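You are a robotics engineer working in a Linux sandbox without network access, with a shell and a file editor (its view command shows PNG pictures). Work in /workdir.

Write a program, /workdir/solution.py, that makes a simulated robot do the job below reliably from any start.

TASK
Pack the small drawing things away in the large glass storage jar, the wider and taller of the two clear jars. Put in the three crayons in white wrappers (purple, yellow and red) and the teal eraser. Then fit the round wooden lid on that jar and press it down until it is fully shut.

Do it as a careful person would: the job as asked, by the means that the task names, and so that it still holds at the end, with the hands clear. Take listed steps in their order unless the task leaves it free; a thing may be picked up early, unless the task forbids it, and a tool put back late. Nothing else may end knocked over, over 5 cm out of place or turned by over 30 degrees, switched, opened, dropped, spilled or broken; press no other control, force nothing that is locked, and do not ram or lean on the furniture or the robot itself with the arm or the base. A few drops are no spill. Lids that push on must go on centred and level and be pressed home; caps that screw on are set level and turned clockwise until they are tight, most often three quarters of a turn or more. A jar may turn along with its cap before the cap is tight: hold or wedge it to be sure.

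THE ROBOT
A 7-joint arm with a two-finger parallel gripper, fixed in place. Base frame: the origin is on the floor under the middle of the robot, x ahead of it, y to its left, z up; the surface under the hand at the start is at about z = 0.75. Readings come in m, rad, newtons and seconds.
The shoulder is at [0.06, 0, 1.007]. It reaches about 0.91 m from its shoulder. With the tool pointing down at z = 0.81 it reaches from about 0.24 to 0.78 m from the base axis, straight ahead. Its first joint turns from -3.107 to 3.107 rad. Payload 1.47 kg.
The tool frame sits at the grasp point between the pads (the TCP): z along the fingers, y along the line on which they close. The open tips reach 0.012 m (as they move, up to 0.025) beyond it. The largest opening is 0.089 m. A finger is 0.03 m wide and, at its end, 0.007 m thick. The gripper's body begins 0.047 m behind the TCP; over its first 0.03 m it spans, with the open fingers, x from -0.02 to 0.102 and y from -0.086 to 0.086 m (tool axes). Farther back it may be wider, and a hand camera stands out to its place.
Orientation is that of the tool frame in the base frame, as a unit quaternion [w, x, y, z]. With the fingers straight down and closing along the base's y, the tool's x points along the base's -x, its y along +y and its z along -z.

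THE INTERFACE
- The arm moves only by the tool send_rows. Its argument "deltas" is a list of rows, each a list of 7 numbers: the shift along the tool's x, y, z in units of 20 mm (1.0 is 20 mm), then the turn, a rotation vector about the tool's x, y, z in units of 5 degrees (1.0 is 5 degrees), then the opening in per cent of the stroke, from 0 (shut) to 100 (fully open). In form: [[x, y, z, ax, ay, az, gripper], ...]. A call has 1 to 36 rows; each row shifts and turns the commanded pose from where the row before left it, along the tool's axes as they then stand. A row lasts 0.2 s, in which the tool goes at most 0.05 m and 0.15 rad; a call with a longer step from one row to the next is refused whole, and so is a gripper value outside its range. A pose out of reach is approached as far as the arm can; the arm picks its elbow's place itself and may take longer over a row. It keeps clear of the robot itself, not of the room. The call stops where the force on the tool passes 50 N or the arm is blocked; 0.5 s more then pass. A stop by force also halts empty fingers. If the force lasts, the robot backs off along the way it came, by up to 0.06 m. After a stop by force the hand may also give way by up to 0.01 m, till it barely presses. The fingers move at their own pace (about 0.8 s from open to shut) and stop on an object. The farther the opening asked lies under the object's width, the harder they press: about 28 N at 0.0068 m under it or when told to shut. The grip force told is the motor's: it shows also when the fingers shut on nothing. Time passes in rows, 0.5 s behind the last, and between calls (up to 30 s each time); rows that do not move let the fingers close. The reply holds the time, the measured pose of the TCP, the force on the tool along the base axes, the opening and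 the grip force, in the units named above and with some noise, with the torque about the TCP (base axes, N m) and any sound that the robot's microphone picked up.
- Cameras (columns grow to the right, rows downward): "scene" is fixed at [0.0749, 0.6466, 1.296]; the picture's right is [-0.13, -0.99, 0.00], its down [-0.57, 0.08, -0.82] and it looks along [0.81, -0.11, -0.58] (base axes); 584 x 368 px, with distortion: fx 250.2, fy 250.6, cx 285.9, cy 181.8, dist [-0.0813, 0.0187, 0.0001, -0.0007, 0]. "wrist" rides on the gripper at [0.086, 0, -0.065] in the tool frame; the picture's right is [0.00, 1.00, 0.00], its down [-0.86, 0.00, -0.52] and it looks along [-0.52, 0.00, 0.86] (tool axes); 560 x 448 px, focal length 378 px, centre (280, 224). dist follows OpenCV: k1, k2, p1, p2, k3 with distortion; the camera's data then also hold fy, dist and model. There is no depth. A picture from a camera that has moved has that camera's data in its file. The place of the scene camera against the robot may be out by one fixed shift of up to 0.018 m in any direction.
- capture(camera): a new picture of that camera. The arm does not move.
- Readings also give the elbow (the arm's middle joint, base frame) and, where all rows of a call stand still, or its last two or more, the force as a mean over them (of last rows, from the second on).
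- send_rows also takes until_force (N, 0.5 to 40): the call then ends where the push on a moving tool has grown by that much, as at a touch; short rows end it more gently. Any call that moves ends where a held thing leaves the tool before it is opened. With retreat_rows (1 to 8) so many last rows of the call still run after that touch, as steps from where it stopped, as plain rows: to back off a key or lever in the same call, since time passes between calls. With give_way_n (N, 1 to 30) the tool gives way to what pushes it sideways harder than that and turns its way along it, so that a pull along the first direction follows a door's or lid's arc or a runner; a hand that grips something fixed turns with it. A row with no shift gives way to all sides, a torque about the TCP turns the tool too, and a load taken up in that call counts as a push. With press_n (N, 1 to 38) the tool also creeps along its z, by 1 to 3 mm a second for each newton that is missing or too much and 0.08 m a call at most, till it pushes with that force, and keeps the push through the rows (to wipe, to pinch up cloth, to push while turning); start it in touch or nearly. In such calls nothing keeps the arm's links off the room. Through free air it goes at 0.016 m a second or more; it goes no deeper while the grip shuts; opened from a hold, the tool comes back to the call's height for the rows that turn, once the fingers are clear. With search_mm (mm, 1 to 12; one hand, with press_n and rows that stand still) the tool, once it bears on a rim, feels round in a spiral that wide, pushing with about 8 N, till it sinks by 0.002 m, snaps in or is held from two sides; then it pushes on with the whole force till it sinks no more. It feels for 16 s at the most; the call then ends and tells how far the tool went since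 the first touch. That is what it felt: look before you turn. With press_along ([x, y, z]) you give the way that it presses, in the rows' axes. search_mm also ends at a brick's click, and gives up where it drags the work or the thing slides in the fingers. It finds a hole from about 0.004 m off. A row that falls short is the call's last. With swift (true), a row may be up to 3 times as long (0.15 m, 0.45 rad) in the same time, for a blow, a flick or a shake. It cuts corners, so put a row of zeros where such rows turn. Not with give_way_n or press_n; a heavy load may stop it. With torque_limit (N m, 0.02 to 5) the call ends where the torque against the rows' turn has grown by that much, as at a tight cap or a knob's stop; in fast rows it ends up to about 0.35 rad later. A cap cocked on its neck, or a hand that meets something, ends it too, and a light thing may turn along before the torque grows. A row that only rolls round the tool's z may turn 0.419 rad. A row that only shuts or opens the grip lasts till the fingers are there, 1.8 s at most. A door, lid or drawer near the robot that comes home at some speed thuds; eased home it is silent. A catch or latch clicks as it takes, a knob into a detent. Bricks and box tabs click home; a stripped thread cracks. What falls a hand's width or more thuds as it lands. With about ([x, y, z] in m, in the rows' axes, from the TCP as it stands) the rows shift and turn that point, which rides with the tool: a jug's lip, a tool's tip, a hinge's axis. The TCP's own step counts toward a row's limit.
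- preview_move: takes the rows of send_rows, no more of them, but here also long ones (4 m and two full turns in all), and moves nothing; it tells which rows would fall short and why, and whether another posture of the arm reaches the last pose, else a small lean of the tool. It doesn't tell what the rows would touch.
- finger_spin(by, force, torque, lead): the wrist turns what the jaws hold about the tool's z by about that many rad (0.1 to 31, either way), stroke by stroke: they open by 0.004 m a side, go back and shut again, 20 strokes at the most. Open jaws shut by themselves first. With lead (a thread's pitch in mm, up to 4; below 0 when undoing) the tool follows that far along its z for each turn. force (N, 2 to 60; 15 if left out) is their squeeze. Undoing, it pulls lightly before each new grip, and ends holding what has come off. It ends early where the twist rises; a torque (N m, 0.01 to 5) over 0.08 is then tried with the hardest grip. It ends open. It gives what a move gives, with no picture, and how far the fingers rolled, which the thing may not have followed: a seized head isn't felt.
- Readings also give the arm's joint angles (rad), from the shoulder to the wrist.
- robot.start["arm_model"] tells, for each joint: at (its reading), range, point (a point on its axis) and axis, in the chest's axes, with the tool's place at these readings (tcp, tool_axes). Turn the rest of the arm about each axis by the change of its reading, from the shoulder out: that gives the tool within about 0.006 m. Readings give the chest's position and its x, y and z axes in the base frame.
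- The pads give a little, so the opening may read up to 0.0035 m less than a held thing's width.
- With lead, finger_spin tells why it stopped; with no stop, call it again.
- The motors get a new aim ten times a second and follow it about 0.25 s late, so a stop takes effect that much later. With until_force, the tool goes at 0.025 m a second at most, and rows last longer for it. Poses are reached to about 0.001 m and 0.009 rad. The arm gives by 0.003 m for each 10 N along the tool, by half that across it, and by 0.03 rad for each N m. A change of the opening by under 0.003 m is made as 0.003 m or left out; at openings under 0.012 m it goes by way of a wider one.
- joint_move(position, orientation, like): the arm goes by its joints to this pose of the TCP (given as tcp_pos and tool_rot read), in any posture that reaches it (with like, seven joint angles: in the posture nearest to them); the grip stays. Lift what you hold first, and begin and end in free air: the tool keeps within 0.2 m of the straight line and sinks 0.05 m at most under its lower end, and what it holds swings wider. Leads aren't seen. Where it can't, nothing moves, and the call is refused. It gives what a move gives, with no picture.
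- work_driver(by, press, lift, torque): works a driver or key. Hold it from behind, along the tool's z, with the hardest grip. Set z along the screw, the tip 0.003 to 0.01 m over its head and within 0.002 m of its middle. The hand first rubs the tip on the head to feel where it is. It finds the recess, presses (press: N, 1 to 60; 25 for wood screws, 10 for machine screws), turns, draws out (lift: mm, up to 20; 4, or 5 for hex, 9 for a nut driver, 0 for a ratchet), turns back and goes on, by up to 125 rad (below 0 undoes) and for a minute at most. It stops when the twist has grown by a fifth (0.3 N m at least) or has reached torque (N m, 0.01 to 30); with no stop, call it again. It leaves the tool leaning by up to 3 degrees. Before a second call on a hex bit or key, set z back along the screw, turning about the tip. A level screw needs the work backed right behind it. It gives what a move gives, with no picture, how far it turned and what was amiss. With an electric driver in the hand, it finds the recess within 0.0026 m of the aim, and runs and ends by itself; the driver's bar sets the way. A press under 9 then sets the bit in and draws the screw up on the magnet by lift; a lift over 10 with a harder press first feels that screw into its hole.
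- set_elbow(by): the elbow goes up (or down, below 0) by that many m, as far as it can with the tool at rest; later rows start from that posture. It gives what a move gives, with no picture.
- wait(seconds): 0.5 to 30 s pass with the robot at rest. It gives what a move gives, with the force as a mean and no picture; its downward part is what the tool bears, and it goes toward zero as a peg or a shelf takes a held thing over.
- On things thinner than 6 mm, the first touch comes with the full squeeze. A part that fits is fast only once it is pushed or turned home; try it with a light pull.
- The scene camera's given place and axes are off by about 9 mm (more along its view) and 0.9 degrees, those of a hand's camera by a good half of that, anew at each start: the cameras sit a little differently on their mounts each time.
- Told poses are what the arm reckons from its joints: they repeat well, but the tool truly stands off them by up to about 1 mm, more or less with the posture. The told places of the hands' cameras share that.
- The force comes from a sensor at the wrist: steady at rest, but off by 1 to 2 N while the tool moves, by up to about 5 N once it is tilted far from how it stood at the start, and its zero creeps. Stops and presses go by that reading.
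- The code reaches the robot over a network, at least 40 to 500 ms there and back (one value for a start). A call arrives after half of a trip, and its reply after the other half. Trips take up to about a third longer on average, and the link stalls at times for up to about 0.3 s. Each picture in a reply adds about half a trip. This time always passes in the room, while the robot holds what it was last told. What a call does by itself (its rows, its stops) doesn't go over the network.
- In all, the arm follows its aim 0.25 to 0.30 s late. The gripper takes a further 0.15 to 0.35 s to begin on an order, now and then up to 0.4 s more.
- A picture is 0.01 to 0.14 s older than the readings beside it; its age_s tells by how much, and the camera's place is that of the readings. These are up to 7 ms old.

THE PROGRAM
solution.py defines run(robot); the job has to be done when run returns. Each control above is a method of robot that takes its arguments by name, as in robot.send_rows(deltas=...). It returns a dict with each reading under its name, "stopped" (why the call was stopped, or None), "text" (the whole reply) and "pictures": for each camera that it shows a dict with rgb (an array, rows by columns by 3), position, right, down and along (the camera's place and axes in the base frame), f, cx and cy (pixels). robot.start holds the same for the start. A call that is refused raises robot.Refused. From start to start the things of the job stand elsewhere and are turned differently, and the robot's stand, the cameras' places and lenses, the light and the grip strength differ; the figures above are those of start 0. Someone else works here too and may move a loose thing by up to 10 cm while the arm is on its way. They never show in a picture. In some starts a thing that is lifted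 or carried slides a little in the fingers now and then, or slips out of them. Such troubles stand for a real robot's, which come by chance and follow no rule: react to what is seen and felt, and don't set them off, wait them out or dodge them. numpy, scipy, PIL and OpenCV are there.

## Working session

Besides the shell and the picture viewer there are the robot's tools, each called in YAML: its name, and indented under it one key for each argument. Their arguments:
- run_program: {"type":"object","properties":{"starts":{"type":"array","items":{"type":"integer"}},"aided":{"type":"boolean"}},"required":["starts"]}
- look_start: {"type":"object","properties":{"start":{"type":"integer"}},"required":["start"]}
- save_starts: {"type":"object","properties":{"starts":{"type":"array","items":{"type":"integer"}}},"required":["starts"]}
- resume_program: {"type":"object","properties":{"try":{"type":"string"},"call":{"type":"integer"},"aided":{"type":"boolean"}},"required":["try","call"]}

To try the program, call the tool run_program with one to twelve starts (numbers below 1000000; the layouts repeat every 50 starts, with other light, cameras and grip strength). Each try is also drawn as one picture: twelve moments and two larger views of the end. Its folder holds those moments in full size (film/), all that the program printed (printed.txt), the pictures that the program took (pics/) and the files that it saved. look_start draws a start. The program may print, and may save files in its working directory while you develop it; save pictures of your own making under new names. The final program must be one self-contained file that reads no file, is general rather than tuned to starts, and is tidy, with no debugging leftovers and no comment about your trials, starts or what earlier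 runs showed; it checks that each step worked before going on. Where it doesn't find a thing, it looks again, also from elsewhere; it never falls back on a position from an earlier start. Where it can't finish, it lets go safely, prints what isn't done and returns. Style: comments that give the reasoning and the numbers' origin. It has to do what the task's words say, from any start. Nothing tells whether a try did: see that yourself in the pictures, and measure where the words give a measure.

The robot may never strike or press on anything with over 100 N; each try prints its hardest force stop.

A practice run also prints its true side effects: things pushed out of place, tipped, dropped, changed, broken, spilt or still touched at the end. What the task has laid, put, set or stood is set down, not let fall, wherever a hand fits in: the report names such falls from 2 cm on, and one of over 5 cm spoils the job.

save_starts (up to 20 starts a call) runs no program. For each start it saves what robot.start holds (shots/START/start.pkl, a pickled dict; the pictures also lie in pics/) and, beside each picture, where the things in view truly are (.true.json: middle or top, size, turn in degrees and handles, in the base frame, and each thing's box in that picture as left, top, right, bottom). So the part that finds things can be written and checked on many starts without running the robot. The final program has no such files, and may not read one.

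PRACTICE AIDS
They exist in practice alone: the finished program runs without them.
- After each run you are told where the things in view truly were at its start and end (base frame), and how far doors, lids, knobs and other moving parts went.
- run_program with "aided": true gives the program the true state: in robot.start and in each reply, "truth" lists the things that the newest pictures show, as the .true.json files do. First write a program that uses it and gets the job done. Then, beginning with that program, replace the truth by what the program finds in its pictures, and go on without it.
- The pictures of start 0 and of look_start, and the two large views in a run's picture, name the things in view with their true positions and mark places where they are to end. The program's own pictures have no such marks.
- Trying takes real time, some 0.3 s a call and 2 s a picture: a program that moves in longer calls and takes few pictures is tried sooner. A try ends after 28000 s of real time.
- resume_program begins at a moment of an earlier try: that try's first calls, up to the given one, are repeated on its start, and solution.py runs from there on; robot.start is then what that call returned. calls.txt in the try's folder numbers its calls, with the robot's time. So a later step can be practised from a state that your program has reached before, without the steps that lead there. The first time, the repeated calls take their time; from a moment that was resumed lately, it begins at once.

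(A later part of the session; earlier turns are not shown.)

```bash
cd /workdir/dev; cat geo.py view.py jar.py
```

```text
"""Packs three crayons and an eraser into the large glass jar, fits its wooden lid and presses it shut.

Everything is found with the wrist camera, whose mount is first calibrated on the table's paint stains.
The small things are taken by one end with a leaning hand, so that they hang down when the hand is
turned over the jar, and are let go as deep inside as the hand fits.
The lid (0.100 m across) is wider than the jaws open (0.089 m). So it is slid part way over the table's
edge, taken by its faces, laid on the jar far side first, and pressed home with shut fingers.

Lengths are in m, angles in rad and forces in N, in the base frame, unless said otherwise.
A pose is a pair (place of the TCP, matrix whose columns are the tool's axes).
"""
import collections
import functools
import itertools

import cv2
import numpy as np
from scipy.optimize import least_squares, minimize
from scipy.spatial.transform import Rotation

# From the robot's description.
TABLE = 0.75
STROKE = 0.089
FINGER = 0.015      # half a finger's width
REACH = 0.92
CAMERA_PLACE = np.array([0.086, 0.0, -0.065])
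CAMERA_AXES = np.array([[0.0, 1.0, 0.0], [-0.8552, 0.0, -0.5182], [-0.5182, 0.0, 0.8552]]).T

# The things' sizes. The lid is a wooden flange as wide as the jar, on a plug with a grey gasket.
JAR_RADIUS, JAR_HEIGHT, JAR_WALL = 0.050, 0.164, 0.003
LID_RADIUS, PLUG_RADIUS, FLANGE, PLUG = 0.050, 0.0455, 0.015, 0.010
LID_HEIGHT = FLANGE + PLUG
RIM = TABLE + JAR_HEIGHT
Item = collections.namedtuple("Item", "colour name length width height")
ITEMS = [Item("purple", "purple crayon", 0.092, 0.008, 0.008), Item("yellow", "yellow crayon", 0.092, 0.008, 0.008),
         Item("red", "red crayon", 0.092, 0.008, 0.008), Item("teal", "teal eraser", 0.062, 0.022, 0.012)]

# The things' colours as log(red / green) and log(blue / green), less the same of the table top.
# Such ratios do not change with the light's strength or the camera's colour cast.
COLOURS = {"purple": (0.21, 0.41), "red": (0.69, 0.0), "yellow": (0.15, -0.51), "teal": (-0.58, 0.06),
           "wood": (0.20, -0.38)}
WHITE = np.array([0.04, 0.0])

UP = np.array([0.0, 0.0, 1.0])


class Trouble(Exception):
    """A step went wrong in a way that a fresh attempt may mend."""


def unit(vector):
    return np.asarray(vector, float) / np.linalg.norm(vector)


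def turn(rotation_vector):
    return Rotation.from_rotvec(np.asarray(rotation_vector, float)).as_matrix()


def level(angle):
    """The level unit vector(s) at this angle from the base's x."""
    return np.stack([np.cos(angle), np.sin(angle), np.zeros_like(angle, dtype=float)], -1)


def angle_of(vector):
    return np.arctan2(vector[1], vector[0])


def wrap(angle):
    return (angle + np.pi) % (2 * np.pi) - np.pi


def at_height(place, z):
    return np.r_[place[:2], z]


def apart(a, b):
    """The distance between places as seen from above."""
    return np.linalg.norm(a[..., :2] - b[..., :2], axis=-1)


def block(x, y, z, spacing):
    """Points on the faces of a box with these (low, high) bounds."""
    axes = [np.linspace(a, b, 2 + int(abs(b - a) / spacing)) for a, b in (x, y, z)]
    grid = np.stack(np.meshgrid(*axes, indexing="ij"), -1)
    skin = np.ones(grid.shape[:3], bool)
    skin[1:-1, 1:-1, 1:-1] = False
    return grid[skin]


def tip_reach(opening):
    """How far the finger tips stand out beyond the TCP: 0.012 m open, 0.025 m shut, on an arc."""
    return 0.025 - 0.013 * (opening / STROKE) ** 2
# ---------------------------------------------------------------- pictures

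def sample(image, pixels):
    """Bilinear samples of an image at an array of (column, row) places; 0 outside it."""
    flat = np.asarray(pixels, np.float32).reshape(-1, 2)
    padded = np.zeros((-(-len(flat) // 1024) * 1024, 2), np.float32)     # remap takes no very long rows
    padded[:len(flat)] = flat
    out = cv2.remap(image, padded.reshape(-1, 1024, 2), None, cv2.INTER_LINEAR, borderMode=cv2.BORDER_CONSTANT)
    return out.reshape(len(padded), -1)[:len(flat)].reshape(pixels.shape[:-1] + image.shape[2:])


class Camera:
    """What all views of the wrist camera share, learnt from the first ones."""

    def __init__(self):
        self.mount = np.zeros(6)    # the error of its told pose: a shift and a rotation vector in its own axes
        self.cast = None            # the table top's colour ratios


class View:
    """A picture of the wrist camera. `tone` holds for each pixel the log of the brightness and the two
    colour ratios, all less the table's; `free` is 0 where the fingers or their load hide the scene."""

    def __init__(self, picture, opening, camera):
        self.camera = camera
        self.told_place = np.array(picture["position"], float)
        self.told_axes = Rotation.from_matrix(np.c_[picture["right"], picture["down"], picture["along"]]).as_matrix()
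        self.f, self.centre = picture["f"], np.array([picture["cx"] - 0.5, picture["cy"] - 0.5])

        self.log = np.log(picture["rgb"].astype(np.float32) + 8)    # the 8 keeps the grain of dark pixels small
        red, green, blue = np.moveaxis(cv2.GaussianBlur(self.log, (0, 0), 0.7), -1, 0)
        tone = np.dstack([(red + green + blue) / 3, red - green, blue - green])
        table = np.median(tone[tone[..., 0] > np.percentile(tone[..., 0], 75) - 0.5], 0)    # most of the bright part
        if camera.cast is None:
            camera.cast = table[1:]
        self.tone = tone - np.r_[table[0], camera.cast].astype(np.float32)

        self.free = np.zeros(self.log.shape[:2], np.float32)
        self.free[3:-3, 3:-3] = 1
        for side in (-1, 1):
            finger = np.array([[x, side * (opening / 2 + y), tip_reach(opening) + z] for x in (-0.017, 0.017)
                               for y, z in ((-0.003, 0.002), (0.010, 0.002), (-0.003, -0.055), (0.03, -0.055))])
            self.hide(self.told_place + (finger - CAMERA_PLACE) @ CAMERA_AXES @ self.told_axes.T)

    @property
    def place(self):
        return self.told_place + self.told_axes @ self.camera.mount[:3]

    @property
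    def axes(self):
        return self.told_axes @ turn(self.camera.mount[3:])

    def project(self, points):
        local = (points - self.place) @ self.axes
        return self.f * local[..., :2] / np.maximum(local[..., 2:], 1e-3) + self.centre

    def on_plane(self, pixels, z):
        """Where the rays of these pixels meet the level plane at z."""
        flat = (pixels - self.centre) / self.f
        rays = np.concatenate([flat, np.ones_like(flat[..., :1])], -1) @ self.axes.T
        return self.place + rays * ((z - self.place[2]) / np.minimum(rays[..., 2:], -1e-3))

    def at(self, image, points):
        """The values of an image of this view where these points show."""
        return sample(image, self.project(points))

    def sees(self, points):
        return self.at(self.free, points) > 0.99

    def cover(self, points):
        """For each pixel, whether a convex body with these corners covers it."""
        hull = cv2.convexHull(np.round(self.project(points)).astype(np.int32))
        return cv2.fillConvexPoly(np.zeros_like(self.free), hull, 1) > 0

    def hide(self, points):
        self.free[self.cover(points)] = 0

    def likeness(self, colour, darkest=-1.7):
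        """For each pixel, 0 to 1: how fully it shows this colour. Very dark pixels have no sure colour."""
        wanted = np.array(COLOURS[colour], np.float32)
        share = self.tone[..., 1:] @ wanted / (wanted @ wanted)
        stray = np.abs(self.tone[..., 1:] @ (wanted[::-1] * np.float32([1, -1]))) / (wanted @ wanted)
        lit = np.clip((self.tone[..., 0] - darkest) / 0.4, 0, 1)
        return np.clip(share, 0, 1) * np.exp(-(stray / 0.35) ** 2) * lit * self.free

    def wood(self):
        """For each pixel, 0 to 1: whether it shows light wood, as of the lid or the bamboo mat. The grain
        varies by a quarter. The floor is brown too, but darker than the lid's most shaded side (tone -0.9)."""
        return np.clip(self.likeness("wood") / 0.75, 0, 1) * np.clip((self.tone[..., 0] + 1.2) / 0.2, 0, 1)

    def clutter(self):
        """For each pixel, 0 to 1: whether it shows something else than bare table. Pale stains and
        shadows count little; the mat, tools and strong stains count fully."""
        odd = np.maximum(np.linalg.norm(self.tone[..., 1:], axis=-1) / 0.15, -self.tone[..., 0] / 0.5)
        return np.clip(odd - 1, 0, 1) * self.free

    def drops(self, image, points, across, span):
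        """On a line through each point, `span` either way along `across`: where the image falls most
        steeply, and by how much it falls from end to end (0 if the line is not all in view)."""
        offsets = np.linspace(-span, span, 41)
        lines = points[:, None] + across[:, None] * offsets[:, None]
        profile = self.at(image, lines)
        slope = profile[:, :-4] - profile[:, 4:]
        weights = np.clip(slope - 0.5 * slope.max(1, keepdims=True), 0, None) + 1e-9
        depth = (profile[:, :8].mean(1) - profile[:, -8:].mean(1)) * self.sees(lines).all(1)
        return weights @ offsets[2:-2] / weights.sum(1), depth


def at_table(points):
    return points * [1, 1, 0] + TABLE * UP


def table_map(view, step, margin):
    """The fine detail of the table top as seen from above, `step` m a cell, to 0.4 m round the camera.
    Also gives the cells that have `margin` cells of bright table all round them, and each cell's place."""
    low, high = np.round((view.place[:2] - 0.4) / step), np.round((view.place[:2] + 0.4) / step)
    x, y = np.meshgrid(np.arange(low[0], high[0]) * step, np.arange(low[1], high[1]) * step)
    cells = np.stack([x, y, np.full_like(x, TABLE)], -1)
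    pixels = view.project(cells)
    colours = sample(view.log, pixels)
    usable = ((sample(view.free, pixels) > 0.99) & (apart(cells, view.place) < 0.4)
              & (colours.mean(-1) > np.percentile(view.log.mean(-1), 75) - 0.9))
    usable = cv2.erode(usable.astype(np.uint8), np.ones((2 * margin + 1,) * 2), borderValue=0) > 0
    return cv2.GaussianBlur(colours, (0, 0), 1.0) - cv2.GaussianBlur(colours, (0, 0), 5), usable, cells


def peak_of(fit):
    """The (column, row) of a correlation's peak to a fraction of a cell; None if it is weak or a ridge."""
    _, best, _, (u, v) = cv2.minMaxLoc(fit)
    if best < 0.6 or not (0 < u < fit.shape[1] - 1 and 0 < v < fit.shape[0] - 1):
        return None
    patch = fit[v - 1:v + 2, u - 1:u + 2].astype(float)
    slope = np.array([patch[1, 2] - patch[1, 0], patch[2, 1] - patch[0, 1]]) / 2
    cross = (patch[2, 2] + patch[0, 0] - patch[0, 2] - patch[2, 0]) / 4
    bend = -np.array([[patch[1, 2] + patch[1, 0] - 2 * best, cross], [cross, patch[2, 1] + patch[0, 1] - 2 * best]])
    return None if np.linalg.eigvalsh(bend)[0] < 0.04 else np.array([u, v]) + np.linalg.solve(bend, slope)


def table_matches(views):
    """For pairs of views, the pixels at which they show the same patches of the table's stains."""
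    # Patches of 33 mm are sought 18 mm round: twice what the mount's told error does at 0.45 m.
    step, half, slack = 0.001, 16, 18
    maps = [(view, *table_map(view, step, half + 4)) for view in views]
    for (a, detail_a, usable_a, cells_a), (b, detail_b, usable_b, cells_b) in itertools.combinations(maps, 2):
        di, dj = np.round((cells_a[0, 0, :2] - cells_b[0, 0, :2]) / step).astype(int)
        here, there = [], []
        for j, i in np.argwhere(usable_a[::28, ::28]) * 28:
            m, n, r = j + dj, i + di, half + slack
            if not (r <= m < usable_b.shape[0] - r and r <= n < usable_b.shape[1] - r and usable_b[m, n]):
                continue
            patch = detail_a[j - half:j + half + 1, i - half:i + half + 1]
            peak = peak_of(cv2.matchTemplate(detail_b[m - r:m + r + 1, n - r:n + r + 1], patch, cv2.TM_CCOEFF_NORMED))
            if peak is not None:
                here.append(cells_a[j, i])
                there.append(cells_b[m, n] + np.r_[(peak - slack) * step, 0])
        if here:
            yield a, a.project(np.array(here)), b, b.project(np.array(there))


def calibrate(camera, views):
    """Sets the camera's mount so that the stains fall on the same places of the table from every view."""
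    matches = list(table_matches(views))
    if not matches:
        return
    spread = np.array([0.005] * 3 + [0.009] * 3)    # the mount's error, as the robot's description gives it

    def misfit(trial, scale):
        camera.mount = trial * spread
        gaps = [(a.on_plane(in_a, TABLE) - b.on_plane(in_b, TABLE))[:, :2].ravel() for a, in_a, b, in_b in matches]
        return np.r_[np.concatenate(gaps) / scale, 0.5 * trial]

    # Ever narrower robust fits shed the matches on things that stand above the table.
    trial = camera.mount / spread
    for scale in (0.003, 0.001, 0.0004):
        trial = least_squares(misfit, trial, loss="cauchy", args=(scale,)).x
    camera.mount = trial * spread
    note("cal", len(matches), np.median(np.abs(misfit(trial, 1)[:-6])), camera.mount)
# ---------------------------------------------------------------- finding the jar
# Clear glass shows only as faint steps in brightness along its outline. So the outline of a cylinder of
# the large jar's size is laid into the views at many places; the small jar does not fit it.

def jar_outline(view, centres, n):
    """Pixels on the outline of a jar at each of `centres`, in four parts of n: its two sides and the near
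    arcs of its foot and its rim. Also gives the normals toward the brighter side, where less glass
    is in the way: outside the jar, and through its mouth."""
    towards = view.place[:2] - centres[:, :2]
    bearing = np.arctan2(towards[:, 1], towards[:, 0])[:, None]
    graze = np.arccos(np.clip(JAR_RADIUS / np.linalg.norm(towards, axis=1), 0, 0.9))[:, None]
    sweep, flat = np.linspace(-1, 1, n), np.zeros(n)
    out = level(bearing + graze * np.r_[flat - 1, flat + 1, 0.8 * sweep, 0.8 * sweep])
    height = JAR_HEIGHT * np.r_[0.52 + 0.42 * sweep, 0.52 + 0.42 * sweep, flat + 0.001, flat + 1]
    radius = JAR_RADIUS - np.r_[flat, flat, flat + 0.001, flat + JAR_WALL]     # the foot is rounded
    points = centres[:, None] + radius[:, None] * out + height[:, None] * UP
    along = np.where(np.arange(4 * n)[:, None] < 2 * n, UP, np.cross(UP, out))
    brighter = out * np.r_[np.ones(3 * n), -np.ones(n)][:, None]
    pixels = view.project(points)
    tangent = view.project(points + 0.001 * along) - pixels
    normal = tangent[..., ::-1] * [1, -1] / (np.linalg.norm(tangent, axis=-1, keepdims=True) + 1e-9)
    normal *= np.sign(np.sum(normal * (view.project(points + 0.001 * brighter) - pixels), -1, keepdims=True))
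    return pixels, normal


def slope_field(view, blur):
    """For each pixel the slope of the log brightness, and whether glass could show there:
    not against the dark floor, and not where the lid or the mat's fine stripes are."""
    grey = cv2.GaussianBlur(view.log.mean(-1), (0, 0), blur)
    lit = cv2.erode(grey, np.ones((5, 5))) > np.percentile(grey, 75) - 1.2
    usable = view.free * lit * (cv2.blur(view.wood(), (11, 11)) < 0.4)
    return np.dstack([cv2.Sobel(grey, cv2.CV_32F, 1, 0) / 8, cv2.Sobel(grey, cv2.CV_32F, 0, 1) / 8, usable])


def outline_fit(views, fields, centres, n, floor=0.008):
    """For a jar at each of `centres`: how much of its outline the views bear out, and how much they show.
    A slope counts by its direction alone once it is well over `floor` (the grain), so that the strong
    edges of other things weigh no more than the glass's faint ones."""
    parts = np.repeat([1, 1, 0.7, 0.5], n) / n      # the arcs are less distinct than the sides
    votes = shown = 0
    for view, field in zip(views, fields):
        pixels, normal = jar_outline(view, centres, n)
        values = sample(field, pixels)
        slope, weight = values[..., :2], values[..., 2]
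        agreement = np.sum(slope * normal, -1) ** 3 / (np.sum(slope ** 2, -1) + floor ** 2) ** 1.5
        votes, shown = votes + (agreement * weight) @ parts, shown + weight @ parts
    return votes, shown


def disc(centre, radius, step):
    """A level grid of points within `radius` of `centre`."""
    ticks = np.arange(-radius, radius + 1e-6, step)
    points = centre + np.stack([*np.meshgrid(ticks, ticks), np.zeros((len(ticks),) * 2)], -1).reshape(-1, 3)
    return points[apart(points, centre) <= radius + 1e-6]


def search_jar(views, centres):
    """The likeliest of these places for the jar, refined; the share of its outline that fits there;
    and how much of the outline shows (3.2 for each view that has all of it)."""
    fields = [slope_field(view, 1.8) for view in views]
    votes, shown = np.concatenate([outline_fit(views, fields, part, 12)
                                   for part in np.array_split(centres, 1 + len(centres) // 4000)], 1)
    centre = centres[np.argmax(votes / np.sqrt(shown + 2))]     # a scrap of outline may fit by chance
    for blur, floor in ((2.0, 0.008), (1.0, 0.03)):
        centre = refine_jar(views, [slope_field(view, blur) for view in views], centre, floor)
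    votes, shown = outline_fit(views, fields, centre[None], 40)
    return centre, votes[0] / max(shown[0], 1e-6), shown[0]


def refine_jar(views, fields, centre, floor):
    def misfit(shift_mm):
        return -outline_fit(views, fields, centre[None] + np.r_[shift_mm, 0] / 1000, 40, floor)[0][0]

    options = {"initial_simplex": [[0, 0], [2, 0], [0, 2]], "xatol": 0.03, "fatol": 1}
    return centre + np.r_[minimize(misfit, [0, 0], method="Nelder-Mead", options=options).x, 0] / 1000


def jar_match(views, centre):
    """The share of the jar's outline that fits within 4 mm of `centre`, and how much of it shows."""
    votes, shown = outline_fit(views, [slope_field(view, 1.8) for view in views], disc(centre, 0.004, 0.001), 24)
    return np.max(votes / np.maximum(shown, 0.3)), shown.mean()


def through_jar(view, jar, points):
    """Which points of the table this view has behind or under the jar's lower half, where its contents lie."""
    rise = (view.place - points) / (view.place[2] - TABLE)
    return np.min([apart(points + height * rise, jar) for height in np.linspace(0, 0.08, 9)], 0) < JAR_RADIUS
```

```bash
cd /workdir/dev; cat items.py lid.py kin.py
```

```text
# ---------------------------------------------------------------- finding the crayons and the eraser
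# The table is full of stains in their colours, so each is known by its whole pattern, not by colour alone.

Sighting = collections.namedtuple("Sighting", "sure item lie view")     # lie: x, y, yaw
SURE = 0.58     # the things score 0.65 to 1; paint tubes and stains stay under 0.55


def probe(view, image, lies, z, xs, ys):
    """Samples of an image on a grid (xs along, ys across, in mm) laid at each (x, y, yaw) of `lies`."""
    along = level(lies[:, 2])[:, None, None]
    grid = along * np.array(xs)[:, None] + np.cross(UP, along) * np.array(ys)[:, None, None]
    return view.at(image, np.c_[lies[:, :2], np.full(len(lies), z)][:, None, None] + grid / 1000)


def crayon_cues(view, paint, lies, item):
    """A crayon runs from -46 to 46 mm: coloured butt to -41, white wrapper to 28 (printed in the
    middle), coloured point. Each cue is about 1 where a crayon lies so, and about 0 where none does."""
    z = TABLE + 0.6 * item.height
    tone = probe(view, view.tone, lies, z, (-37, -31, -25, 10, 17, 24), (-2, 0, 2, -6.5, 6.5))
    wrapper = tone[:, :3].mean(1)
    ridge = np.clip((wrapper[:, None, :, 0] - tone[:, 3:, :, 0]) / 0.25, -1, 1.3).reshape(-1, 4, 3).mean(2)
    white = np.exp(-(np.linalg.norm(wrapper[..., 1:] - WHITE, axis=-1) / 0.12) ** 2).mean(1)
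    point = probe(view, paint, lies, z, (30.5, 33, 36, 39), (-1, 1)).mean((1, 2))
    butt = probe(view, paint, lies, z, (-44.5, -43), (-1.5, 1.5)).mean((1, 2))
    beside = probe(view, paint, lies, z, (33, 38, 43), (-6.5, 6.5)).mean((1, 2))
    bright = np.minimum(1, 1.3 + np.median(wrapper[..., 0], axis=1))
    return np.c_[ridge, white, point / 0.8, 0.35 + butt, 1.2 - beside, bright]


def eraser_cues(view, paint, lies, item):
    """The eraser runs from -31 to 31 mm: teal sleeve to 7 (printed along the middle), then bare white
    rubber, which differs from the table mainly by the shadow round it."""
    top, half = TABLE + item.height, 500 * item.width

    def outside(image, xs, ys):
        # The outline is the top's edge on the far side and the foot's on the near side.
        return np.minimum(probe(view, image, lies, top, xs, ys), probe(view, image, lies, TABLE, xs, ys))

    sleeve, rubber, inner, outer = (-27, -20, -12, -4, 4), (12, 20, 27), (2 - half, half - 2), (-2 - half, half + 2)
    teal = probe(view, paint, lies, top, sleeve, inner).mean(2) / 0.8
    beside = outside(paint, sleeve, outer).mean((1, 2))
    ends = np.maximum(outside(paint, (-33,), inner), probe(view, paint, lies, top, (10,), inner)).mean((1, 2))
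    tone = probe(view, view.tone, lies, top, rubber, (3 - half, half - 3))
    white = np.exp(-(np.linalg.norm(tone[..., 1:] - WHITE, axis=-1) / 0.15) ** 2).mean((1, 2))
    ridge = np.clip((tone[..., 0] - outside(view.tone, rubber, outer)[..., 0]) / 0.2, -1, 1).mean((1, 2))
    return np.c_[teal, 1 - beside, 1 - ends, white, 0.3 + 0.7 * ridge]


def body(item, lie, margin=0.0):
    """Points on an item that lies so, or on a box that is larger by `margin` all round."""
    x, y = (np.array([-1, 1]) * (size / 2 + margin) for size in (item.length, item.width))
    return at_height(lie, TABLE) + block(x, y, (0, item.height + margin), 0.012) @ turn(lie[2] * UP).T


def fit_item(view, item):
    """The likeliest lie of an item on the table, as a Sighting that is as sure as its weakest cue."""
    # The search starts from spots of the item's colour, of size `spot`, which lie `lever` ahead of its middle.
    cues, lever, spot = (eraser_cues, -0.012, 0.005) if item.colour == "teal" else (crayon_cues, 0.034, 0.0015)
    paint = view.likeness(item.colour)

    def merit(lies):
        values = cues(view, paint, lies, item)
        return values.mean(1) + 0.5 * values.min(1)

    width = spot * view.f / (view.place[2] - TABLE)
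    spots = cv2.GaussianBlur(paint, (0, 0), width) - cv2.GaussianBlur(paint, (0, 0), 3 * width)
    pixels = np.argwhere(spots > 0.12)[np.argsort(-spots[spots > 0.12]), ::-1]
    seeds = view.on_plane(pixels.astype(float), TABLE + item.height)
    seeds = seeds[np.sort(np.unique(np.round(seeds[:, :2] / 0.0025), axis=0, return_index=True)[1])]
    seeds = seeds[np.linalg.norm(seeds[:, :2], axis=1) < REACH][:500]
    if not len(seeds):
        return Sighting(0.0, item, None, view)

    # Each seed is tried at 90 yaws, and the dozen best climb in ever finer steps.
    yaws = np.tile(np.radians(np.arange(0, 360, 4.0)), len(seeds))
    lies = np.c_[(np.repeat(seeds, 90, 0) - lever * level(yaws))[:, :2], yaws]
    rough = merit(lies).reshape(-1, 90)
    steps = np.array(list(itertools.product((0, -1, 1), repeat=3))) * [0.001, 0.001, 0.03]
    found = []
    for seed in np.argsort(-rough.max(1))[:12]:
        lie = lies[seed * 90 + rough[seed].argmax()]
        for size in (2, 2, 1, 1, 1, 0.5, 0.5, 0.25, 0.25):
            lie = lie + size * steps[merit(lie + size * steps).argmax()]
        found.append(lie)
    best = found[merit(np.array(found)).argmax()]
    return Sighting(float(cues(view, paint, best[None], item).min()), item, best, view)


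def find_item(view, item):
    """An item as it lies flat or, where that does not fit, on its narrow side, as an eraser may after a fall."""
    seen = fit_item(view, item)
    if seen.sure < SURE and item.width != item.height:
        upright = fit_item(view, item._replace(width=item.height, height=item.width))
        if upright.sure > seen.sure and view.sees(body(upright.item, upright.lie)).all():
            return upright
    return seen


class Surroundings:
    """The table within 0.1 m of an item, in cells of 1 mm: how far each is from the mat or another item,
    and how far from anything else that does not look bare, which may be only a stain."""

    def __init__(self, seen, others):
        view, self.corner = seen.view, at_height(seen.lie - 0.1, TABLE)
        cells = self.corner + np.dstack([*np.meshgrid(*[np.arange(200) / 1000] * 2), np.zeros((200, 200))])
        foreign = ~view.cover(body(seen.item, seen.lie, 0.002))
        solid, doubtful = (np.uint8(cv2.GaussianBlur(view.at(image * foreign, cells), (0, 0), 2) > 0.55)
                           for image in (view.wood(), view.clutter()))
        for other in others:
            cv2.fillConvexPoly(solid, cv2.convexHull(np.int32(self.cell_of(body(other.item, other.lie)))), 1)
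        self.room = np.dstack([cv2.distanceTransform(1 - mask, cv2.DIST_L2, 3)
                               - cv2.distanceTransform(mask, cv2.DIST_L2, 3) for mask in (solid, doubtful)])

    def cell_of(self, points):
        return 1000 * (points - self.corner)[:, :2]

    def cost(self, points):
        """The drawback of sweeping these places: 4 where they touch something solid, none from 5 mm off."""
        solid, doubtful = sample(self.room, np.clip(self.cell_of(points), 0, 199)).min(0)
        return 0.8 * np.clip(5 - solid, 0, 12) + 0.15 * np.clip(4 - doubtful, 0, 8)


def colour_gained(before, after, jar, colour):
    """In how many pixels a colour has turned up in the jar, up to a crayon's length over its floor,
    between two views from one pose."""
    gained = after.likeness(colour) - cv2.dilate(before.likeness(colour), np.ones((5, 5))) > 0.3
    floor = disc(jar, JAR_RADIUS, 0.005)
    return np.sum(gained * before.free * after.cover(np.r_[floor, floor + 0.1 * UP]))
# ---------------------------------------------------------------- finding the lid and the table's edge

def fit_lid(view, top):
    """Refines a guess, good to 12 mm, at the middle of a level lid's top. Gives it and the share of
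    the lid's outline that ends there within 1.2 mm, or (None, 0) if under a quarter of it shows."""
    wood, out = view.wood(), level(np.radians(np.arange(0, 360, 5.0)))
    for span in (0.012, 0.006, 0.004):
        # Where the flank shows, the outline is the flange's lower edge.
        points = top + LID_RADIUS * out
        points -= FLANGE * UP * (np.sum((view.place - points) * out, -1, keepdims=True) > 0)
        offset, depth = view.drops(wood, points, out, span)
        spokes, offset = out[depth > 0.4, :2], offset[depth > 0.4]
        if len(spokes) < len(out) / 4:
            return None, 0.0
        fit = least_squares(lambda mm, a, b: a @ mm - 1000 * b, np.zeros(2), loss="cauchy", args=(spokes, offset))
        top = top + np.r_[fit.x, 0] / 1000
    return top, np.sum(np.abs(fit.fun) < 1.2) / len(out)


def find_lid(view, z):
    """Seeks a level lid whose top is at z: a disc of wood with none just outside. Gives what fit_lid gives."""
    wood = view.wood()
    seeds = view.on_plane(np.argwhere(cv2.erode(wood, np.ones((15, 15)))[::4, ::4] > 0.7)[:, ::-1] * 4.0, z)
    if not len(seeds):
        return None, 0.0
    spokes = level(np.radians(np.arange(0, 360, 15.0)))
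    inner, outer = (view.at(wood, seeds[:, None] + (LID_RADIUS + step) * spokes) for step in (-0.007, 0.012))
    return fit_lid(view, seeds[(inner * (1 - outer)).mean(1).argmax()])


def flange_side(view, pose, middle):
    """For a lid that is held by its faces with its `middle` there in the tool frame: +1 if its flange is
    toward the tool's +y, else -1. The gasket on the other side is grey."""
    place, tool = pose
    nearest = middle + PLUG_RADIUS * unit((CAMERA_PLACE - middle) * [1, 0, 1])
    band = np.linspace(PLUG / 2, PLUG, 6)[:, None] * [0, 1, 0]
    plus, minus = (view.at(view.wood(), place + (nearest + sign * band) @ tool.T).mean() for sign in (1, -1))
    note("flange", plus, minus)
    return 1 if plus > minus else -1


def lid_in_jaws(view, pose, side):
    """The middle of a lid that is held by its faces, in the tool frame. The camera has it edge on, and the
    two rays that graze the flange fix the circle. None if an end is hidden or has wood behind it."""
    place, tool = pose
    eye = (view.place - place) @ tool * [1, 0, 1]
    angles = np.radians(np.linspace(0, 62, 621))        # the picture's height, from the tool's z
    rays = np.c_[-np.sin(angles), 0 * angles, np.cos(angles)]
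    wood, ends = view.likeness("wood", darkest=-2.5), []    # the fingers shade it deeply
    for y in (0.001, 0.003, 0.005, 0.007):              # on the flange, clear of its chamfer
        points = place + (eye + 0.14 * rays + [0, side * y, 0]) @ tool.T    # 0.14 m: about as far as the ends
        bare = np.flatnonzero(view.at(wood, points) < 0.45)
        split = np.searchsorted(bare, len(angles) // 2)
        if 0 < split < len(bare) and view.sees(points[bare[split - 1:split + 1]]).all():
            ends.append(angles[bare[split - 1:split + 1]])
    agreed = [pair for pair in ends if np.abs(pair - np.median(ends, 0)).max() < np.radians(0.3)]
    if len(agreed) < 3:
        return None
    aim, half = np.mean(agreed), np.ptp(np.mean(agreed, 0)) / 2
    if not 0.28 < half < 0.42:      # 0.18 to 0.12 m away
        return None
    return eye + LID_RADIUS / np.sin(half) * np.array([-np.sin(aim), 0, np.cos(aim)])


class Edge(collections.namedtuple("Edge", "point inward")):
    """The table's near edge: a point on it and the level direction from there onto the table."""

    def inset(self, place):
        return (place - self.point) @ self.inward


def find_edge(view, place, bearing):
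    """The straight line, on the robot's side of `place`, at which the bright table gives way to the dark
    floor; None if less than 0.1 m of it shows. `bearing` is that of `place` from the robot."""
    light = np.clip((view.tone[..., 0] + 1.0) / 0.7, 0, 1)      # the floor is at -1.4, shadows on the table at -0.3
    dark = (1 - light) * view.free
    marks = np.linspace(-0.2, 0.2, 41)[:, None]
    best, edge = 0, None
    for inward in level(bearing + np.radians(np.arange(-70, 71, 2.0))):
        feet = at_table(place) - np.arange(-0.02, 0.4, 0.004)[:, None] * inward
        lines = feet[:, None] + marks * np.cross(UP, inward)
        score = np.sum(view.at(light, lines + 0.005 * inward) * view.at(dark, lines - 0.005 * inward)
                       * view.at(dark, lines - 0.03 * inward), 1)
        if score.max() > best:
            best, edge = score.max(), Edge(feet[score.argmax()], inward)
    if best < 10:
        return None
    for span in (0.012, 0.006):
        along = np.cross(UP, edge.inward)
        offset, depth = view.drops(light, edge.point + marks * along, np.tile(-edge.inward, (len(marks), 1)), span)
        if np.sum(depth > 0.5) < 10:
            return None
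        terms = np.c_[np.ones(len(marks)), marks][depth > 0.5]
        shift, skew = least_squares(lambda mm, a, b: a @ mm - 1000 * b, np.zeros(2), loss="cauchy",
                                    args=(terms, offset[depth > 0.5])).x / 1000
        edge = Edge(edge.point - shift * edge.inward, unit(edge.inward + skew * along))
    return Edge(edge.point - 0.0045 * edge.inward, edge.inward)     # its rounding, that wide, shows dark too
# ---------------------------------------------------------------- poses and postures

def tool_down(heading, pitch=0.0, roll=0.0):
    """Tool axes with the fingers down and the camera looking toward `heading`. A pitch over 0 swings
    the fingers that way and lowers the camera; a roll swings them along the line of the jaws."""
    return turn(heading * UP) @ turn([roll, 0, 0]) @ np.diag([-1.0, 1.0, -1.0]) @ turn([0, -pitch, 0])


def tool_level(heading, side, dip=0.0):
    """Tool axes with the fingers toward `heading`, `dip` under the level, one over the other.
    With side +1 the tool's y is up and the camera on the left; with -1 the hand is the other way round."""
    z = np.cos(dip) * level(heading) - np.sin(dip) * UP
    x = side * level(heading + np.pi / 2)
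    return np.c_[x, np.cross(z, x), z]


def camera_pose(place, target, heading):
    """The pose that puts the camera at `place`, aimed at `target`, the picture's down toward `heading`."""
    along = unit(target - place)
    down = unit(level(heading) - along * (level(heading) @ along))
    tool = Rotation.from_matrix(np.c_[np.cross(down, along), down, along] @ CAMERA_AXES.T).as_matrix()
    return place - tool @ CAMERA_PLACE, tool


def rotation_between(tool, goal):
    """The rotation vector, in the tool's axes, that turns it to `goal`."""
    return Rotation.from_matrix(tool.T @ goal).as_rotvec()


def in_steps(poses, step, angle=0.1):
    """The straight moves from each pose to the next, cut into steps of at most `step` and `angle`."""
    yield poses[0]
    for (place, tool), (end, goal) in zip(poses, poses[1:]):
        spin = rotation_between(tool, goal)
        n = 1 + int(max(np.linalg.norm(end - place) / step, np.linalg.norm(spin) / angle))
        for share in np.arange(1, n + 1) / n:
            yield place + share * (end - place), tool @ turn(share * spin)


class Kinematics:
    """The arm's model, to tell beforehand which moves it can make and where its links go."""

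    def __init__(self, start):
        model, chest, frame = start["arm_model"], np.array(start["chest position"]), np.array(start["chest axes"])
        self.rest, self.limits = np.array(model["at"]), np.array(model["range"])
        self.points = chest + np.array(model["point"]) @ frame
        self.axes = np.array([unit(axis) for axis in model["axis"]]) @ frame
        self.rest_place = chest + np.array(model["tcp"]) @ frame
        self.rest_tool = (np.array(model["tool_axes"]) @ frame).T

    def bearing(self, place):
        """The direction in which a place lies from the shoulder."""
        return angle_of(place - self.points[0])

    def forward(self, joints):
        """The tool's place and axes, and a point and the axis of each joint."""
        steps = turn(self.axes * (joints - self.rest)[:, None])
        rotation, shift, points, axes = np.eye(3), np.zeros(3), [], []
        for point, axis, step in zip(self.points, self.axes, steps):
            points.append(rotation @ point + shift)
            axes.append(rotation @ axis)
            shift, rotation = shift + rotation @ (point - step @ point), rotation @ step
        return rotation @ self.rest_place + shift, rotation @ self.rest_tool, np.array(points), np.array(axes)

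    def usual_posture(self, place, tool):
        """A rough posture with the elbow up. For a level hand the forearm is rolled a quarter turn,
        so that the wrist, some 0.3 m behind the TCP, bends sideways."""
        if tool[2, 2] < -0.5:
            bearing, heading = self.bearing(place), angle_of(tool[:, 1]) - np.pi / 2
            return np.array([bearing, 0.3, 0, 1.7, 0, 1.3, wrap(bearing - heading + np.pi)])
        bearing = self.bearing(place - 0.3 * tool[:, 2])
        bend = np.sign(wrap(angle_of(tool[:, 2]) - bearing))
        return np.array([bearing, 0.2, 0.2 * bend, 2.3, 1.6 * bend, 1.45, 1.8 * bend * np.sign(bend * tool[2, 1])])

    def solve(self, pose, joints=None):
        """Joint angles for a pose, near `joints` or the usual posture. None unless each joint stays 0.08
        within its range and the elbow is neither nearly straight nor nearly folded."""
        place, tool = pose
        joints = self.usual_posture(place, tool) if joints is None else joints
        low, high = self.limits[:, 0] + 0.08, self.limits[:, 1] - 0.08
        low[3], high[3] = 0.62, 2.8
        for _ in range(40):
            joints = np.clip(joints, low, high)
            at, axes, points, spins = self.forward(joints)
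            error = np.r_[place - at, 0.3 * axes @ rotation_between(axes, tool)]    # 1 rad weighs as 0.3 m
            if np.linalg.norm(error) < 3e-4:
                return joints
            jacobian = np.vstack([np.cross(spins, at - points).T, 0.3 * spins.T])
            change = jacobian.T @ np.linalg.solve(jacobian @ jacobian.T + 1e-4 * np.eye(6), error)
            joints = joints + change * min(1, 0.3 / np.abs(change).max())
        return None

    def follow(self, poses, joints=None):
        """The postures in which the arm passes through closely spaced poses, or None if it cannot."""
        postures = []
        for pose in poses:
            joints = self.solve(pose, joints)
            if joints is None or (postures and np.abs(joints - postures[-1]).max() > 0.7):
                return None
            postures.append(joints)
        return np.array(postures)

    def forearm(self, joints):
        """Points on the middle line of the wrist and the forearm."""
        place, _, points, _ = self.forward(joints)
        bend = points[6] + 0.66 * (points[6] - place)       # where the last link meets the one before
        return np.r_[np.linspace(points[6], bend, 4), np.linspace(bend, points[5], 3),
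                     np.linspace(points[5], points[3], 10)]
```

```bash
cd /workdir/dev; cat plan.py
```

```text
# ---------------------------------------------------------------- planning
# Obstacles are "posts": upright cylinders (x, y, radius, height over the table). Each plan weighs many
# ways of doing a step. Costs are scaled so that 1 is a mild drawback, such as passing the jar at 15 mm.

Way = collections.namedtuple("Way", "poses joints")     # joints: the posture at the first pose
TRAVEL = TABLE + 0.32       # swings may sink by 0.05 m, and the tallest things on the desk are 0.25 m high
ARM_RADIUS = 0.065
OWN_BASE = [(0.06, 0, 0.16, -0.005), (0.06, 0, 0.075, 0.32)]    # the stand's top and the arm's first links


@functools.lru_cache(None)
def hand_points(opening):
    """Points on the hand in the tool frame. The fingers thicken from 7 mm at their tips toward their links."""
    tip, half, wide = tip_reach(opening), opening / 2, (-FINGER, FINGER)
    side = np.concatenate([block(wide, (half, half + 0.007), (tip - 0.014, tip), 0.008),
                           block(wide, (half, half + 0.013), (tip - 0.042, tip - 0.014), 0.012),
                           block(wide, (half, half + 0.022), (tip - 0.053, tip - 0.053), 0.012),
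                           block(wide, (half, half + 0.032), (tip - 0.063, tip - 0.063), 0.012),
                           block((-0.018, 0.018), (0.03, 0.053 + 0.4 * opening), (-0.10, -0.042), 0.015)])
    body = [block((-0.024, 0.024), (-0.052, 0.052), (-0.08, -0.047), 0.02),
            block((-0.037, 0.037), (-0.052, 0.052), (-0.19, -0.08), 0.02),
            block((-0.06, -0.037), (-0.035, 0.035), (-0.125, -0.08), 0.02)]
    camera = [block((0.078, 0.113), (-0.022, 0.022), (-0.103, -0.05), 0.02),
              block((0.037, 0.09), (-0.022, 0.022), (-0.125, -0.09), 0.02)]
    return np.concatenate([side, side * [1, -1, 1], *body, *camera])


def placed(points, pose):
    """Points of the tool frame in the base frame."""
    return pose[0] + points @ pose[1].T


def clearance(points, posts):
    """The least distance between the points and the posts; under 0 if they meet."""
    posts = np.reshape(posts, (-1, 4))
    beside = apart(points[:, None], posts) - posts[:, 2]
    above = points[:, 2:] - TABLE - posts[:, 3]
    gaps = np.hypot(np.maximum(beside, 0), np.maximum(above, 0)) + np.minimum(np.maximum(beside, above), 0)
    return gaps.min(initial=np.inf)


def jar_post(jar):
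    return (*jar[:2], JAR_RADIUS, JAR_HEIGHT)


def table_post(edge):
    """The table, as a post so wide that its side is straight."""
    return (*(edge.point + 1000 * edge.inward)[:2], 1000, 0)


def outreach(points, work, arm):
    """How far low parts of the hand stand out behind the work, toward the crowded back of the desk."""
    low = points[points[:, 2] < TABLE + 0.21]
    return np.max((low - work) @ level(arm.bearing(work)) - 0.06, initial=0)


def route(arm, poses, load, posts, joints=None):
    """The Way through these poses and its cost. None if the arm cannot follow it or if it or the `load`
    (points of the tool frame) pass a post nearer than 4 mm, which is what the measures may be out by."""
    room = min(clearance(placed(load, pose), posts) for pose in in_steps(poses, 0.02, 0.15))
    postures = arm.follow(in_steps(poses, 0.04, 0.2), joints) if room > 0.004 else None
    if postures is None:
        return None
    room = min(room, *(clearance(arm.forearm(posture), posts) - ARM_RADIUS for posture in postures))
    if room < 0.004:
        return None
    # The arm is least exact, and swings its elbow most, near the ends of these joints' useful ranges.
    elbow, wrist = postures[:, 3], np.abs(postures[:, 5])
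    strains = [4 * (elbow.max() - 2.55), 4 * (0.85 - elbow.min()), 3 * (0.35 - wrist.min()),
               np.abs(postures[:, 2]).max() - 0.4, np.abs(postures[:, 6]).max() - 2.6, 80 * (0.025 - room)]
    return Way(poses, postures[0]), np.maximum(strains, 0).sum()


def reach_down(arm, poses, load, posts):
    """As route, from travel height on. Far out, the arm only gets that high nearer to its base."""
    place, tool = poses[0]
    for pull in (0.0, 0.04, 0.08, 0.13):
        high = at_height(place, max(TRAVEL, place[2])) - pull * level(arm.bearing(place)), tool
        joints = arm.solve(high)
        found = joints is not None and joints[3] > 0.8 and route(arm, [high, *poses], load, posts, joints)
        if found:
            return found[0], found[1] + 2 * pull
    return None


def cheapest(options, attempt, most=150):
    """Options are (cost, choice). attempt(choice) gives None or (plan, further cost), and is slow,
    so it is only called while it can matter. Gives the best plan, its choice and its cost."""
    best, least = None, np.inf
    for cost, choice in sorted(options, key=lambda option: option[0])[:most]:
        if cost >= least:
            break
        found = attempt(choice)
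        if found and cost + found[1] < least:
            best, least = (found[0], choice), cost + found[1]
    if best is None:
        raise Trouble("the hand finds no way there")
    note("plan", attempt.__qualname__.split(".")[0], least)
    return *best, least


# ---- the small things

# flip: from which end; skew: of the jaws from square; offset: of the grip from the middle, in lengths;
# gap: between the item and each open finger
Style = collections.namedtuple("Style", "flip skew pitch roll offset gap")
Grasp = collections.namedtuple("Grasp", "poses opening held")   # poses: near and down; held: points of the item


def grasp_at(seen, style):
    """The grasp in which the fingers' lowest corners close on the item 1 mm over the table."""
    item, lie = seen.item, seen.lie
    tool = tool_down(lie[2] + style.flip + style.skew, style.pitch, style.roll)
    opening = item.width / np.cos(style.skew) + 2 * FINGER * abs(np.tan(style.skew)) + 2 * style.gap
    grip = at_height(lie, TABLE) - style.offset * item.length * level(lie[2] + style.flip)
    corner = tool @ [-FINGER, 0, tip_reach(item.width)]
    place = at_height(grip - corner, TABLE + 0.001 - (hand_points(item.width) @ tool[2]).min())
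    squared = grip + (body(item, lie) - grip) @ turn(style.skew * UP).T     # the jaws turn it so as they close
    return Grasp([(place + 0.07 * UP, tool), (place, tool)], round(opening, 3), (squared - place) @ tool)


def plan_grasp(arm, seen, posts, others, tried):
    """The Way to an item, the Style and the cost. A grip near one end, with the hand leaning some 0.7 rad
    away from the other, makes the item hang steeply once the hand leans the other way over the jar."""
    options, around = [], Surroundings(seen, others)
    for style in itertools.starmap(Style, itertools.product(
            (0, np.pi), (0, -0.3, 0.3, -0.6, 0.6), (-0.72, -0.6, -0.45, -0.3), (0, -0.15, 0.15), (0.25, 0.1),
            (0.008, 0.004))):
        grasp = grasp_at(seen, style)
        hand, shut, held = (placed(points, grasp.poses[-1])
                            for points in (hand_points(grasp.opening), hand_points(seen.item.width), grasp.held))
        room = clearance(hand, posts)
        if room < 0.004:
            continue
        swept = [points[points[:, 2] < TABLE + 0.018] for points in (hand, shut)]       # the mat's humps are that high
        if style.skew:
            swept += list(np.linspace(body(seen.item, seen.lie), held, 4)[1:])
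        options.append((2.5 * abs(style.skew) + 8 * abs(style.roll) + 5 * abs(style.pitch + 0.68)
                        + 4 * (0.25 - style.offset) + 150 * (0.008 - style.gap)
                        + 120 * max(0, 0.025 - room) + 400 * max(0, 0.003 - clearance(held, posts))
                        + around.cost(np.concatenate(swept)) + 15 * outreach(hand, grasp.poses[-1][0], arm)
                        + sum(1 + (old == style) for old in tried if old.flip == style.flip), style))

    def attempt(style):
        grasp = grasp_at(seen, style)
        return reach_down(arm, grasp.poses, hand_points(grasp.opening), posts)

    return cheapest(options, attempt, 300)


def plan_drop(arm, held, opening, jar):
    """The Way that lowers a held item into the jar as far as the hand fits, opened to `opening`."""
    bearing, hand = arm.bearing(jar), hand_points(opening)
    inside = np.r_[held, hand[hand[:, 2] > -0.015]]
    options = []
    for swing, pitch, lean in itertools.product(np.radians(np.arange(-120, 121, 30)), (0.45, 0.3, 0.15, 0),
                                                (0, 0.12, 0.25, 0.4)):     # leaning outward reaches farther
        heading = bearing + np.pi + swing
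        tool = turn(-lean * level(bearing + np.pi / 2)) @ tool_down(heading, pitch)
        # What goes in is centred in the mouth; what is over the glass, or 8 mm from it, stays 7 mm above the rim.
        extent = inside @ tool.T @ turn(heading * UP)
        centred = -turn(heading * UP) @ at_height(extent.min(0) + extent.max(0), 0) / 2, tool
        gap = JAR_RADIUS - JAR_WALL - np.linalg.norm(placed(inside, centred)[:, :2], axis=1).max()
        points = placed(hand, centred)
        z = RIM + 0.007 - points[np.linalg.norm(points[:, :2], axis=1) > JAR_RADIUS - JAR_WALL - 0.008, 2].min()
        place, lowest = at_height(jar + centred[0], z), z + (held @ tool[2]).min()
        if gap > 0.003:
            options.append((200 * max(0, 0.016 - gap) + 20 * (lowest - TABLE) + 0.3 * abs(swing) + lean,
                            [(place + (RIM + 0.025 - lowest) * UP, tool), (place, tool)]))

    def attempt(poses):
        found = reach_down(arm, poses[:1], np.r_[hand, held], [jar_post(jar)])
        return found and arm.solve(poses[1], found[0].joints) is not None and (
            Way(found[0].poses + poses[1:], found[0].joints), found[1])

    return cheapest(options, attempt)[0]


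# ---- the lid

PINCH_OPENING = 0.05        # 12 mm clear of either face
EDGE_INSET = 0.020          # the lid's middle ends this far inside the edge: steady, and 25 mm of plug stand over
HINGE_DIP = np.radians(18)  # lifts the lid's near side by 30 mm, so that the lower finger stays over the rim
Pinch = collections.namedtuple("Pinch", "way lift middle")      # middle: of the lid, in the tool frame
# Two parted fingers cradle the lid, so that it cannot stray from a push. Flipped, the camera goes ahead,
# over the lid. Narrower and rolled away from the jar, the hand is no wider than the lid on that side.
Push = collections.namedtuple("Push", "start end flip opening roll")
CRADLES = [(flip, opening, roll) for opening, roll in ((0.05, 0), (0.03, 0.35), (0.03, -0.35)) for flip in (0, np.pi)]


def lid_points(middle):
    """Points round the edges of a lid that is held by its faces, in the tool frame."""
    ring = LID_RADIUS * level(np.radians(np.arange(0, 360, 15.0)))[:, [0, 2, 1]]
    return np.concatenate([middle + ring + [0, y, 0] for y in (-LID_HEIGHT / 2, LID_HEIGHT / 2)])


def push_poses(push):
    """The poses of a push: above, 8 mm behind the lid, and at the end. The tips are low on the flange."""
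    ahead = unit(at_height(push.end - push.start, 0))
    tool = tool_down(angle_of(ahead) + push.flip, roll=push.roll)
    behind = FINGER + np.sqrt(LID_RADIUS ** 2 - (push.opening / 2) ** 2)
    first, last = (at_height(lid, TABLE + PLUG) - (behind + gap) * ahead - tip_reach(push.opening) * tool[:, 2]
                   for lid, gap in ((push.start, 0.008), (push.end, 0)))
    return [(first + 0.05 * UP, tool), (first, tool), (last, tool)]


def pinch_options(arm, lid, edge, jar):
    """Yields each (Pinch, cost) that takes the overhanging lid by its faces and lifts it."""
    posts, table = [jar_post(jar), *OWN_BASE], [table_post(edge)]
    side = np.sign(wrap(angle_of(edge.inward) - arm.bearing(lid)))
    # Turning the fingers away from the robot moves the wrist out from its base, and the camera off the table.
    for yaw in np.radians([10, 20, 0, 30]):
        heading = angle_of(edge.inward) + side * yaw
        ahead, tool = level(heading), tool_level(heading, side)
        # The lower finger's nearer corner stays 4 mm off the table, and has 9 mm or more of the plug.
        short = max(0.030, (edge.inset(lid) + 0.004 + FINGER * np.sin(yaw)) / np.cos(yaw))
        if short > PLUG_RADIUS - 0.009:
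            continue
        middle = np.array([0, 0, short + tip_reach(LID_HEIGHT)])
        grip = at_height(lid, TABLE + LID_HEIGHT / 2) - tool @ middle
        back = grip - 0.045 * ahead
        poses = [(at_height(back, TRAVEL + 0.06), tool), (back, tool), (grip, tool)]
        come = route(arm, poses[:2], hand_points(PINCH_OPENING), posts + table)
        joints = None if come is None else arm.follow(in_steps(poses, 0.04), come[0].joints)
        if joints is None or clearance(placed(hand_points(LID_HEIGHT), poses[-1]), table) < 0.002:
            continue
        # The lid goes in over the table as soon as the lower finger is clear of the top.
        for inward in (0.045, 0.02, 0.0):
            lift = [(grip + up * UP + on * ahead, tool) for up, on in ((0, 0), (0.024, 0), (0.026, inward), (0.25, inward))]
            leave = route(arm, lift, np.r_[hand_points(LID_HEIGHT), lid_points(middle)], posts, joints[-1])
            if leave:
                cost = come[1] + leave[1] + 150 * (short - 0.030) + 10 * (0.045 - inward) + abs(yaw - 0.17)
                yield Pinch(Way(poses, come[0].joints), lift, middle), cost
                break


def plan_pinch(arm, lid, edge, jar):
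    """The best (Pinch, cost) for the lid where it lies, or None."""
    return min(pinch_options(arm, lid, edge, jar), key=lambda option: option[1], default=None)


def push_between(arm, start, end, jar, tried):
    """The best way to slide the lid over the table from `start` to `end`, as ((Way, Push), cost), or None."""
    if apart(np.linspace(start, end, 20), jar).min() < min(JAR_RADIUS + LID_RADIUS + 0.01, apart(start, jar) - 0.001):
        return None
    best = None
    for push in (Push(start, end, *cradle) for cradle in CRADLES):
        poses, hand = push_poses(push), hand_points(push.opening)
        cost = 4 * abs(push.roll) + 15 * outreach(placed(hand, poses[1]), start, arm) + 2 * sum(
            apart(start, old.start) < 0.02 and unit(end - start) @ unit(old.end - old.start) > 0.9 for old in tried)
        if (best is None or cost < best[1]) and clearance(placed(hand, poses[1]), [jar_post(jar)]) > 0.004:
            found = reach_down(arm, poses, hand, [jar_post(jar)])
            if found and (best is None or cost + found[1] < best[1]):
                best = (found[0], push), cost + found[1]
    return best


def plan_push(arm, lid, edge, jar, view, tried):
    """The Way and the Push that take the lid to a spot of the edge where it can be pinched.
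    Where no one push does so well, they are the first of two."""
    along, clutter = np.cross(UP, edge.inward), view.clutter()
    nearest = lid + (EDGE_INSET - edge.inset(lid)) * edge.inward
    spots = [nearest + shift * along for shift in np.linspace(-0.36, 0.36, 25)]
    stops = [lid] + [lid + far * level(angle) for far in (0.05, 0.11, 0.2)
                     for angle in angle_of(along) + np.radians(np.arange(0, 360, 20))]

    @functools.lru_cache(None)
    def first_push(stop):
        return push_between(arm, lid, stops[stop], jar, tried) if stop else (None, 0)

    @functools.lru_cache(None)
    def pinch_cost(spot):
        found = plan_pinch(arm, spots[spot], edge, jar)
        return 1.5 * found[1] if found else np.inf

    def attempt(choice):
        stop, spot = choice
        first = first_push(stop)
        last = first and pinch_cost(spot) < np.inf and push_between(arm, stops[stop], spots[spot], jar, tried)
        if not last:
            return None
        track = np.r_[np.linspace(lid, stops[stop], 8), np.linspace(stops[stop], spots[spot], 8)]
        ground = np.concatenate([disc(at, LID_RADIUS, 0.02) for at in track])
        ground = ground[(apart(ground, lid) > LID_RADIUS + 0.015) & (edge.inset(ground) > 0.01)]
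        rough = view.at(clutter, at_table(ground)).mean() if len(ground) else 0
        return first[0] or last[0], first[1] + last[1] + pinch_cost(spot) + 10 * rough

    # The last push runs at most 60 degrees off square to the edge, and a stop on the way is well on the table.
    options = [(2.5 * (stop > 0) + 6 * (apart(lid, via) + apart(via, end)), (stop, spot))
               for stop, via in enumerate(stops) for spot, end in enumerate(spots)
               if (stop == 0 or edge.inset(via) > LID_RADIUS) and edge.inset(via) - EDGE_INSET > 0.5 * apart(via, end)]
    return cheapest(options, attempt, len(options))[0]


def hinge_poses(jar, middle, heading, side):
    """Poses that set the far edge of the held lid's flange on the jar's rim: near, and touching.
    When the lid swings down about that edge, its plug goes into the mouth. Set short, the edge would slip in;
    set long by up to 6 mm, the plug still enters and draws it back. So the aim is 2 mm long."""
    tool = tool_level(heading, side, HINGE_DIP)
    hinge = middle + [0, side * (PLUG - LID_HEIGHT / 2), LID_RADIUS]
    place = at_height(jar, RIM) + (LID_RADIUS + 0.002) * level(heading) - tool @ hinge
    return [(place + 0.04 * UP, tool), (place, tool)]


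def plan_hinge(arm, pose, joints, middle, side, jar):
    """The Way from `pose` that carries the lid to the jar, flange up, and the heading there."""
    load = np.r_[hand_points(LID_HEIGHT), lid_points(middle)]
    place, tool = pose
    # A lid that lay flange down is rolled over on the way, 0.06 m higher so that the camera swings clear.
    rolls = [[]] if side * tool[2, 1] > 0 else [
        [(place + 0.06 * UP, tool @ turn(way * roll * UP)) for roll in (0, np.pi / 2, np.pi)] for way in (-1, 1)]

    def attempt(choice):
        heading, roll = choice
        near, touch = hinge_poses(jar, middle, heading, side)
        found = route(arm, [pose, *roll, (near[0] + 0.025 * UP, near[1])], load, [jar_post(jar), *OWN_BASE], joints)
        away = touch[0] - 0.05 * level(heading)
        rest = found and route(arm, [*found[0].poses, touch, (away, touch[1]), (away + 0.15 * UP, touch[1])],
                               load, OWN_BASE, joints)
        return rest and (Way(found[0].poses + [near, touch], joints),
                         max(found[1], rest[1]) + 15 * outreach(placed(load, touch), jar, arm))

    # Across the line from the base by about 55 degrees, the arm is at ease for near and far jars alike.
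    options = [(abs(abs(swing) - np.radians(55)), (arm.bearing(jar) + swing, roll))
               for swing in np.radians(np.arange(-100, 101, 10.0)) for roll in rolls]
    way, (heading, _), _ = cheapest(options, attempt)
    return way, heading


def plan_press(arm, spot):
    """The Way that sets the shut fingers on this spot of the lid's top, at its height when it is home.
    For a far jar the hand has to lean, and then bears with the fingers' corner."""
    def attempt(lean):
        tool = tool_down(arm.bearing(spot) + np.pi, -lean)
        place = at_height(spot, RIM + FLANGE) - tool @ [-FINGER if lean else 0, 0, tip_reach(0)]
        return reach_down(arm, [(place + 0.045 * UP, tool), (place, tool)], hand_points(0), [])

    return cheapest([(4 * lean, lean) for lean in (0, 0.08, 0.16, 0.3)], attempt)[0]
```

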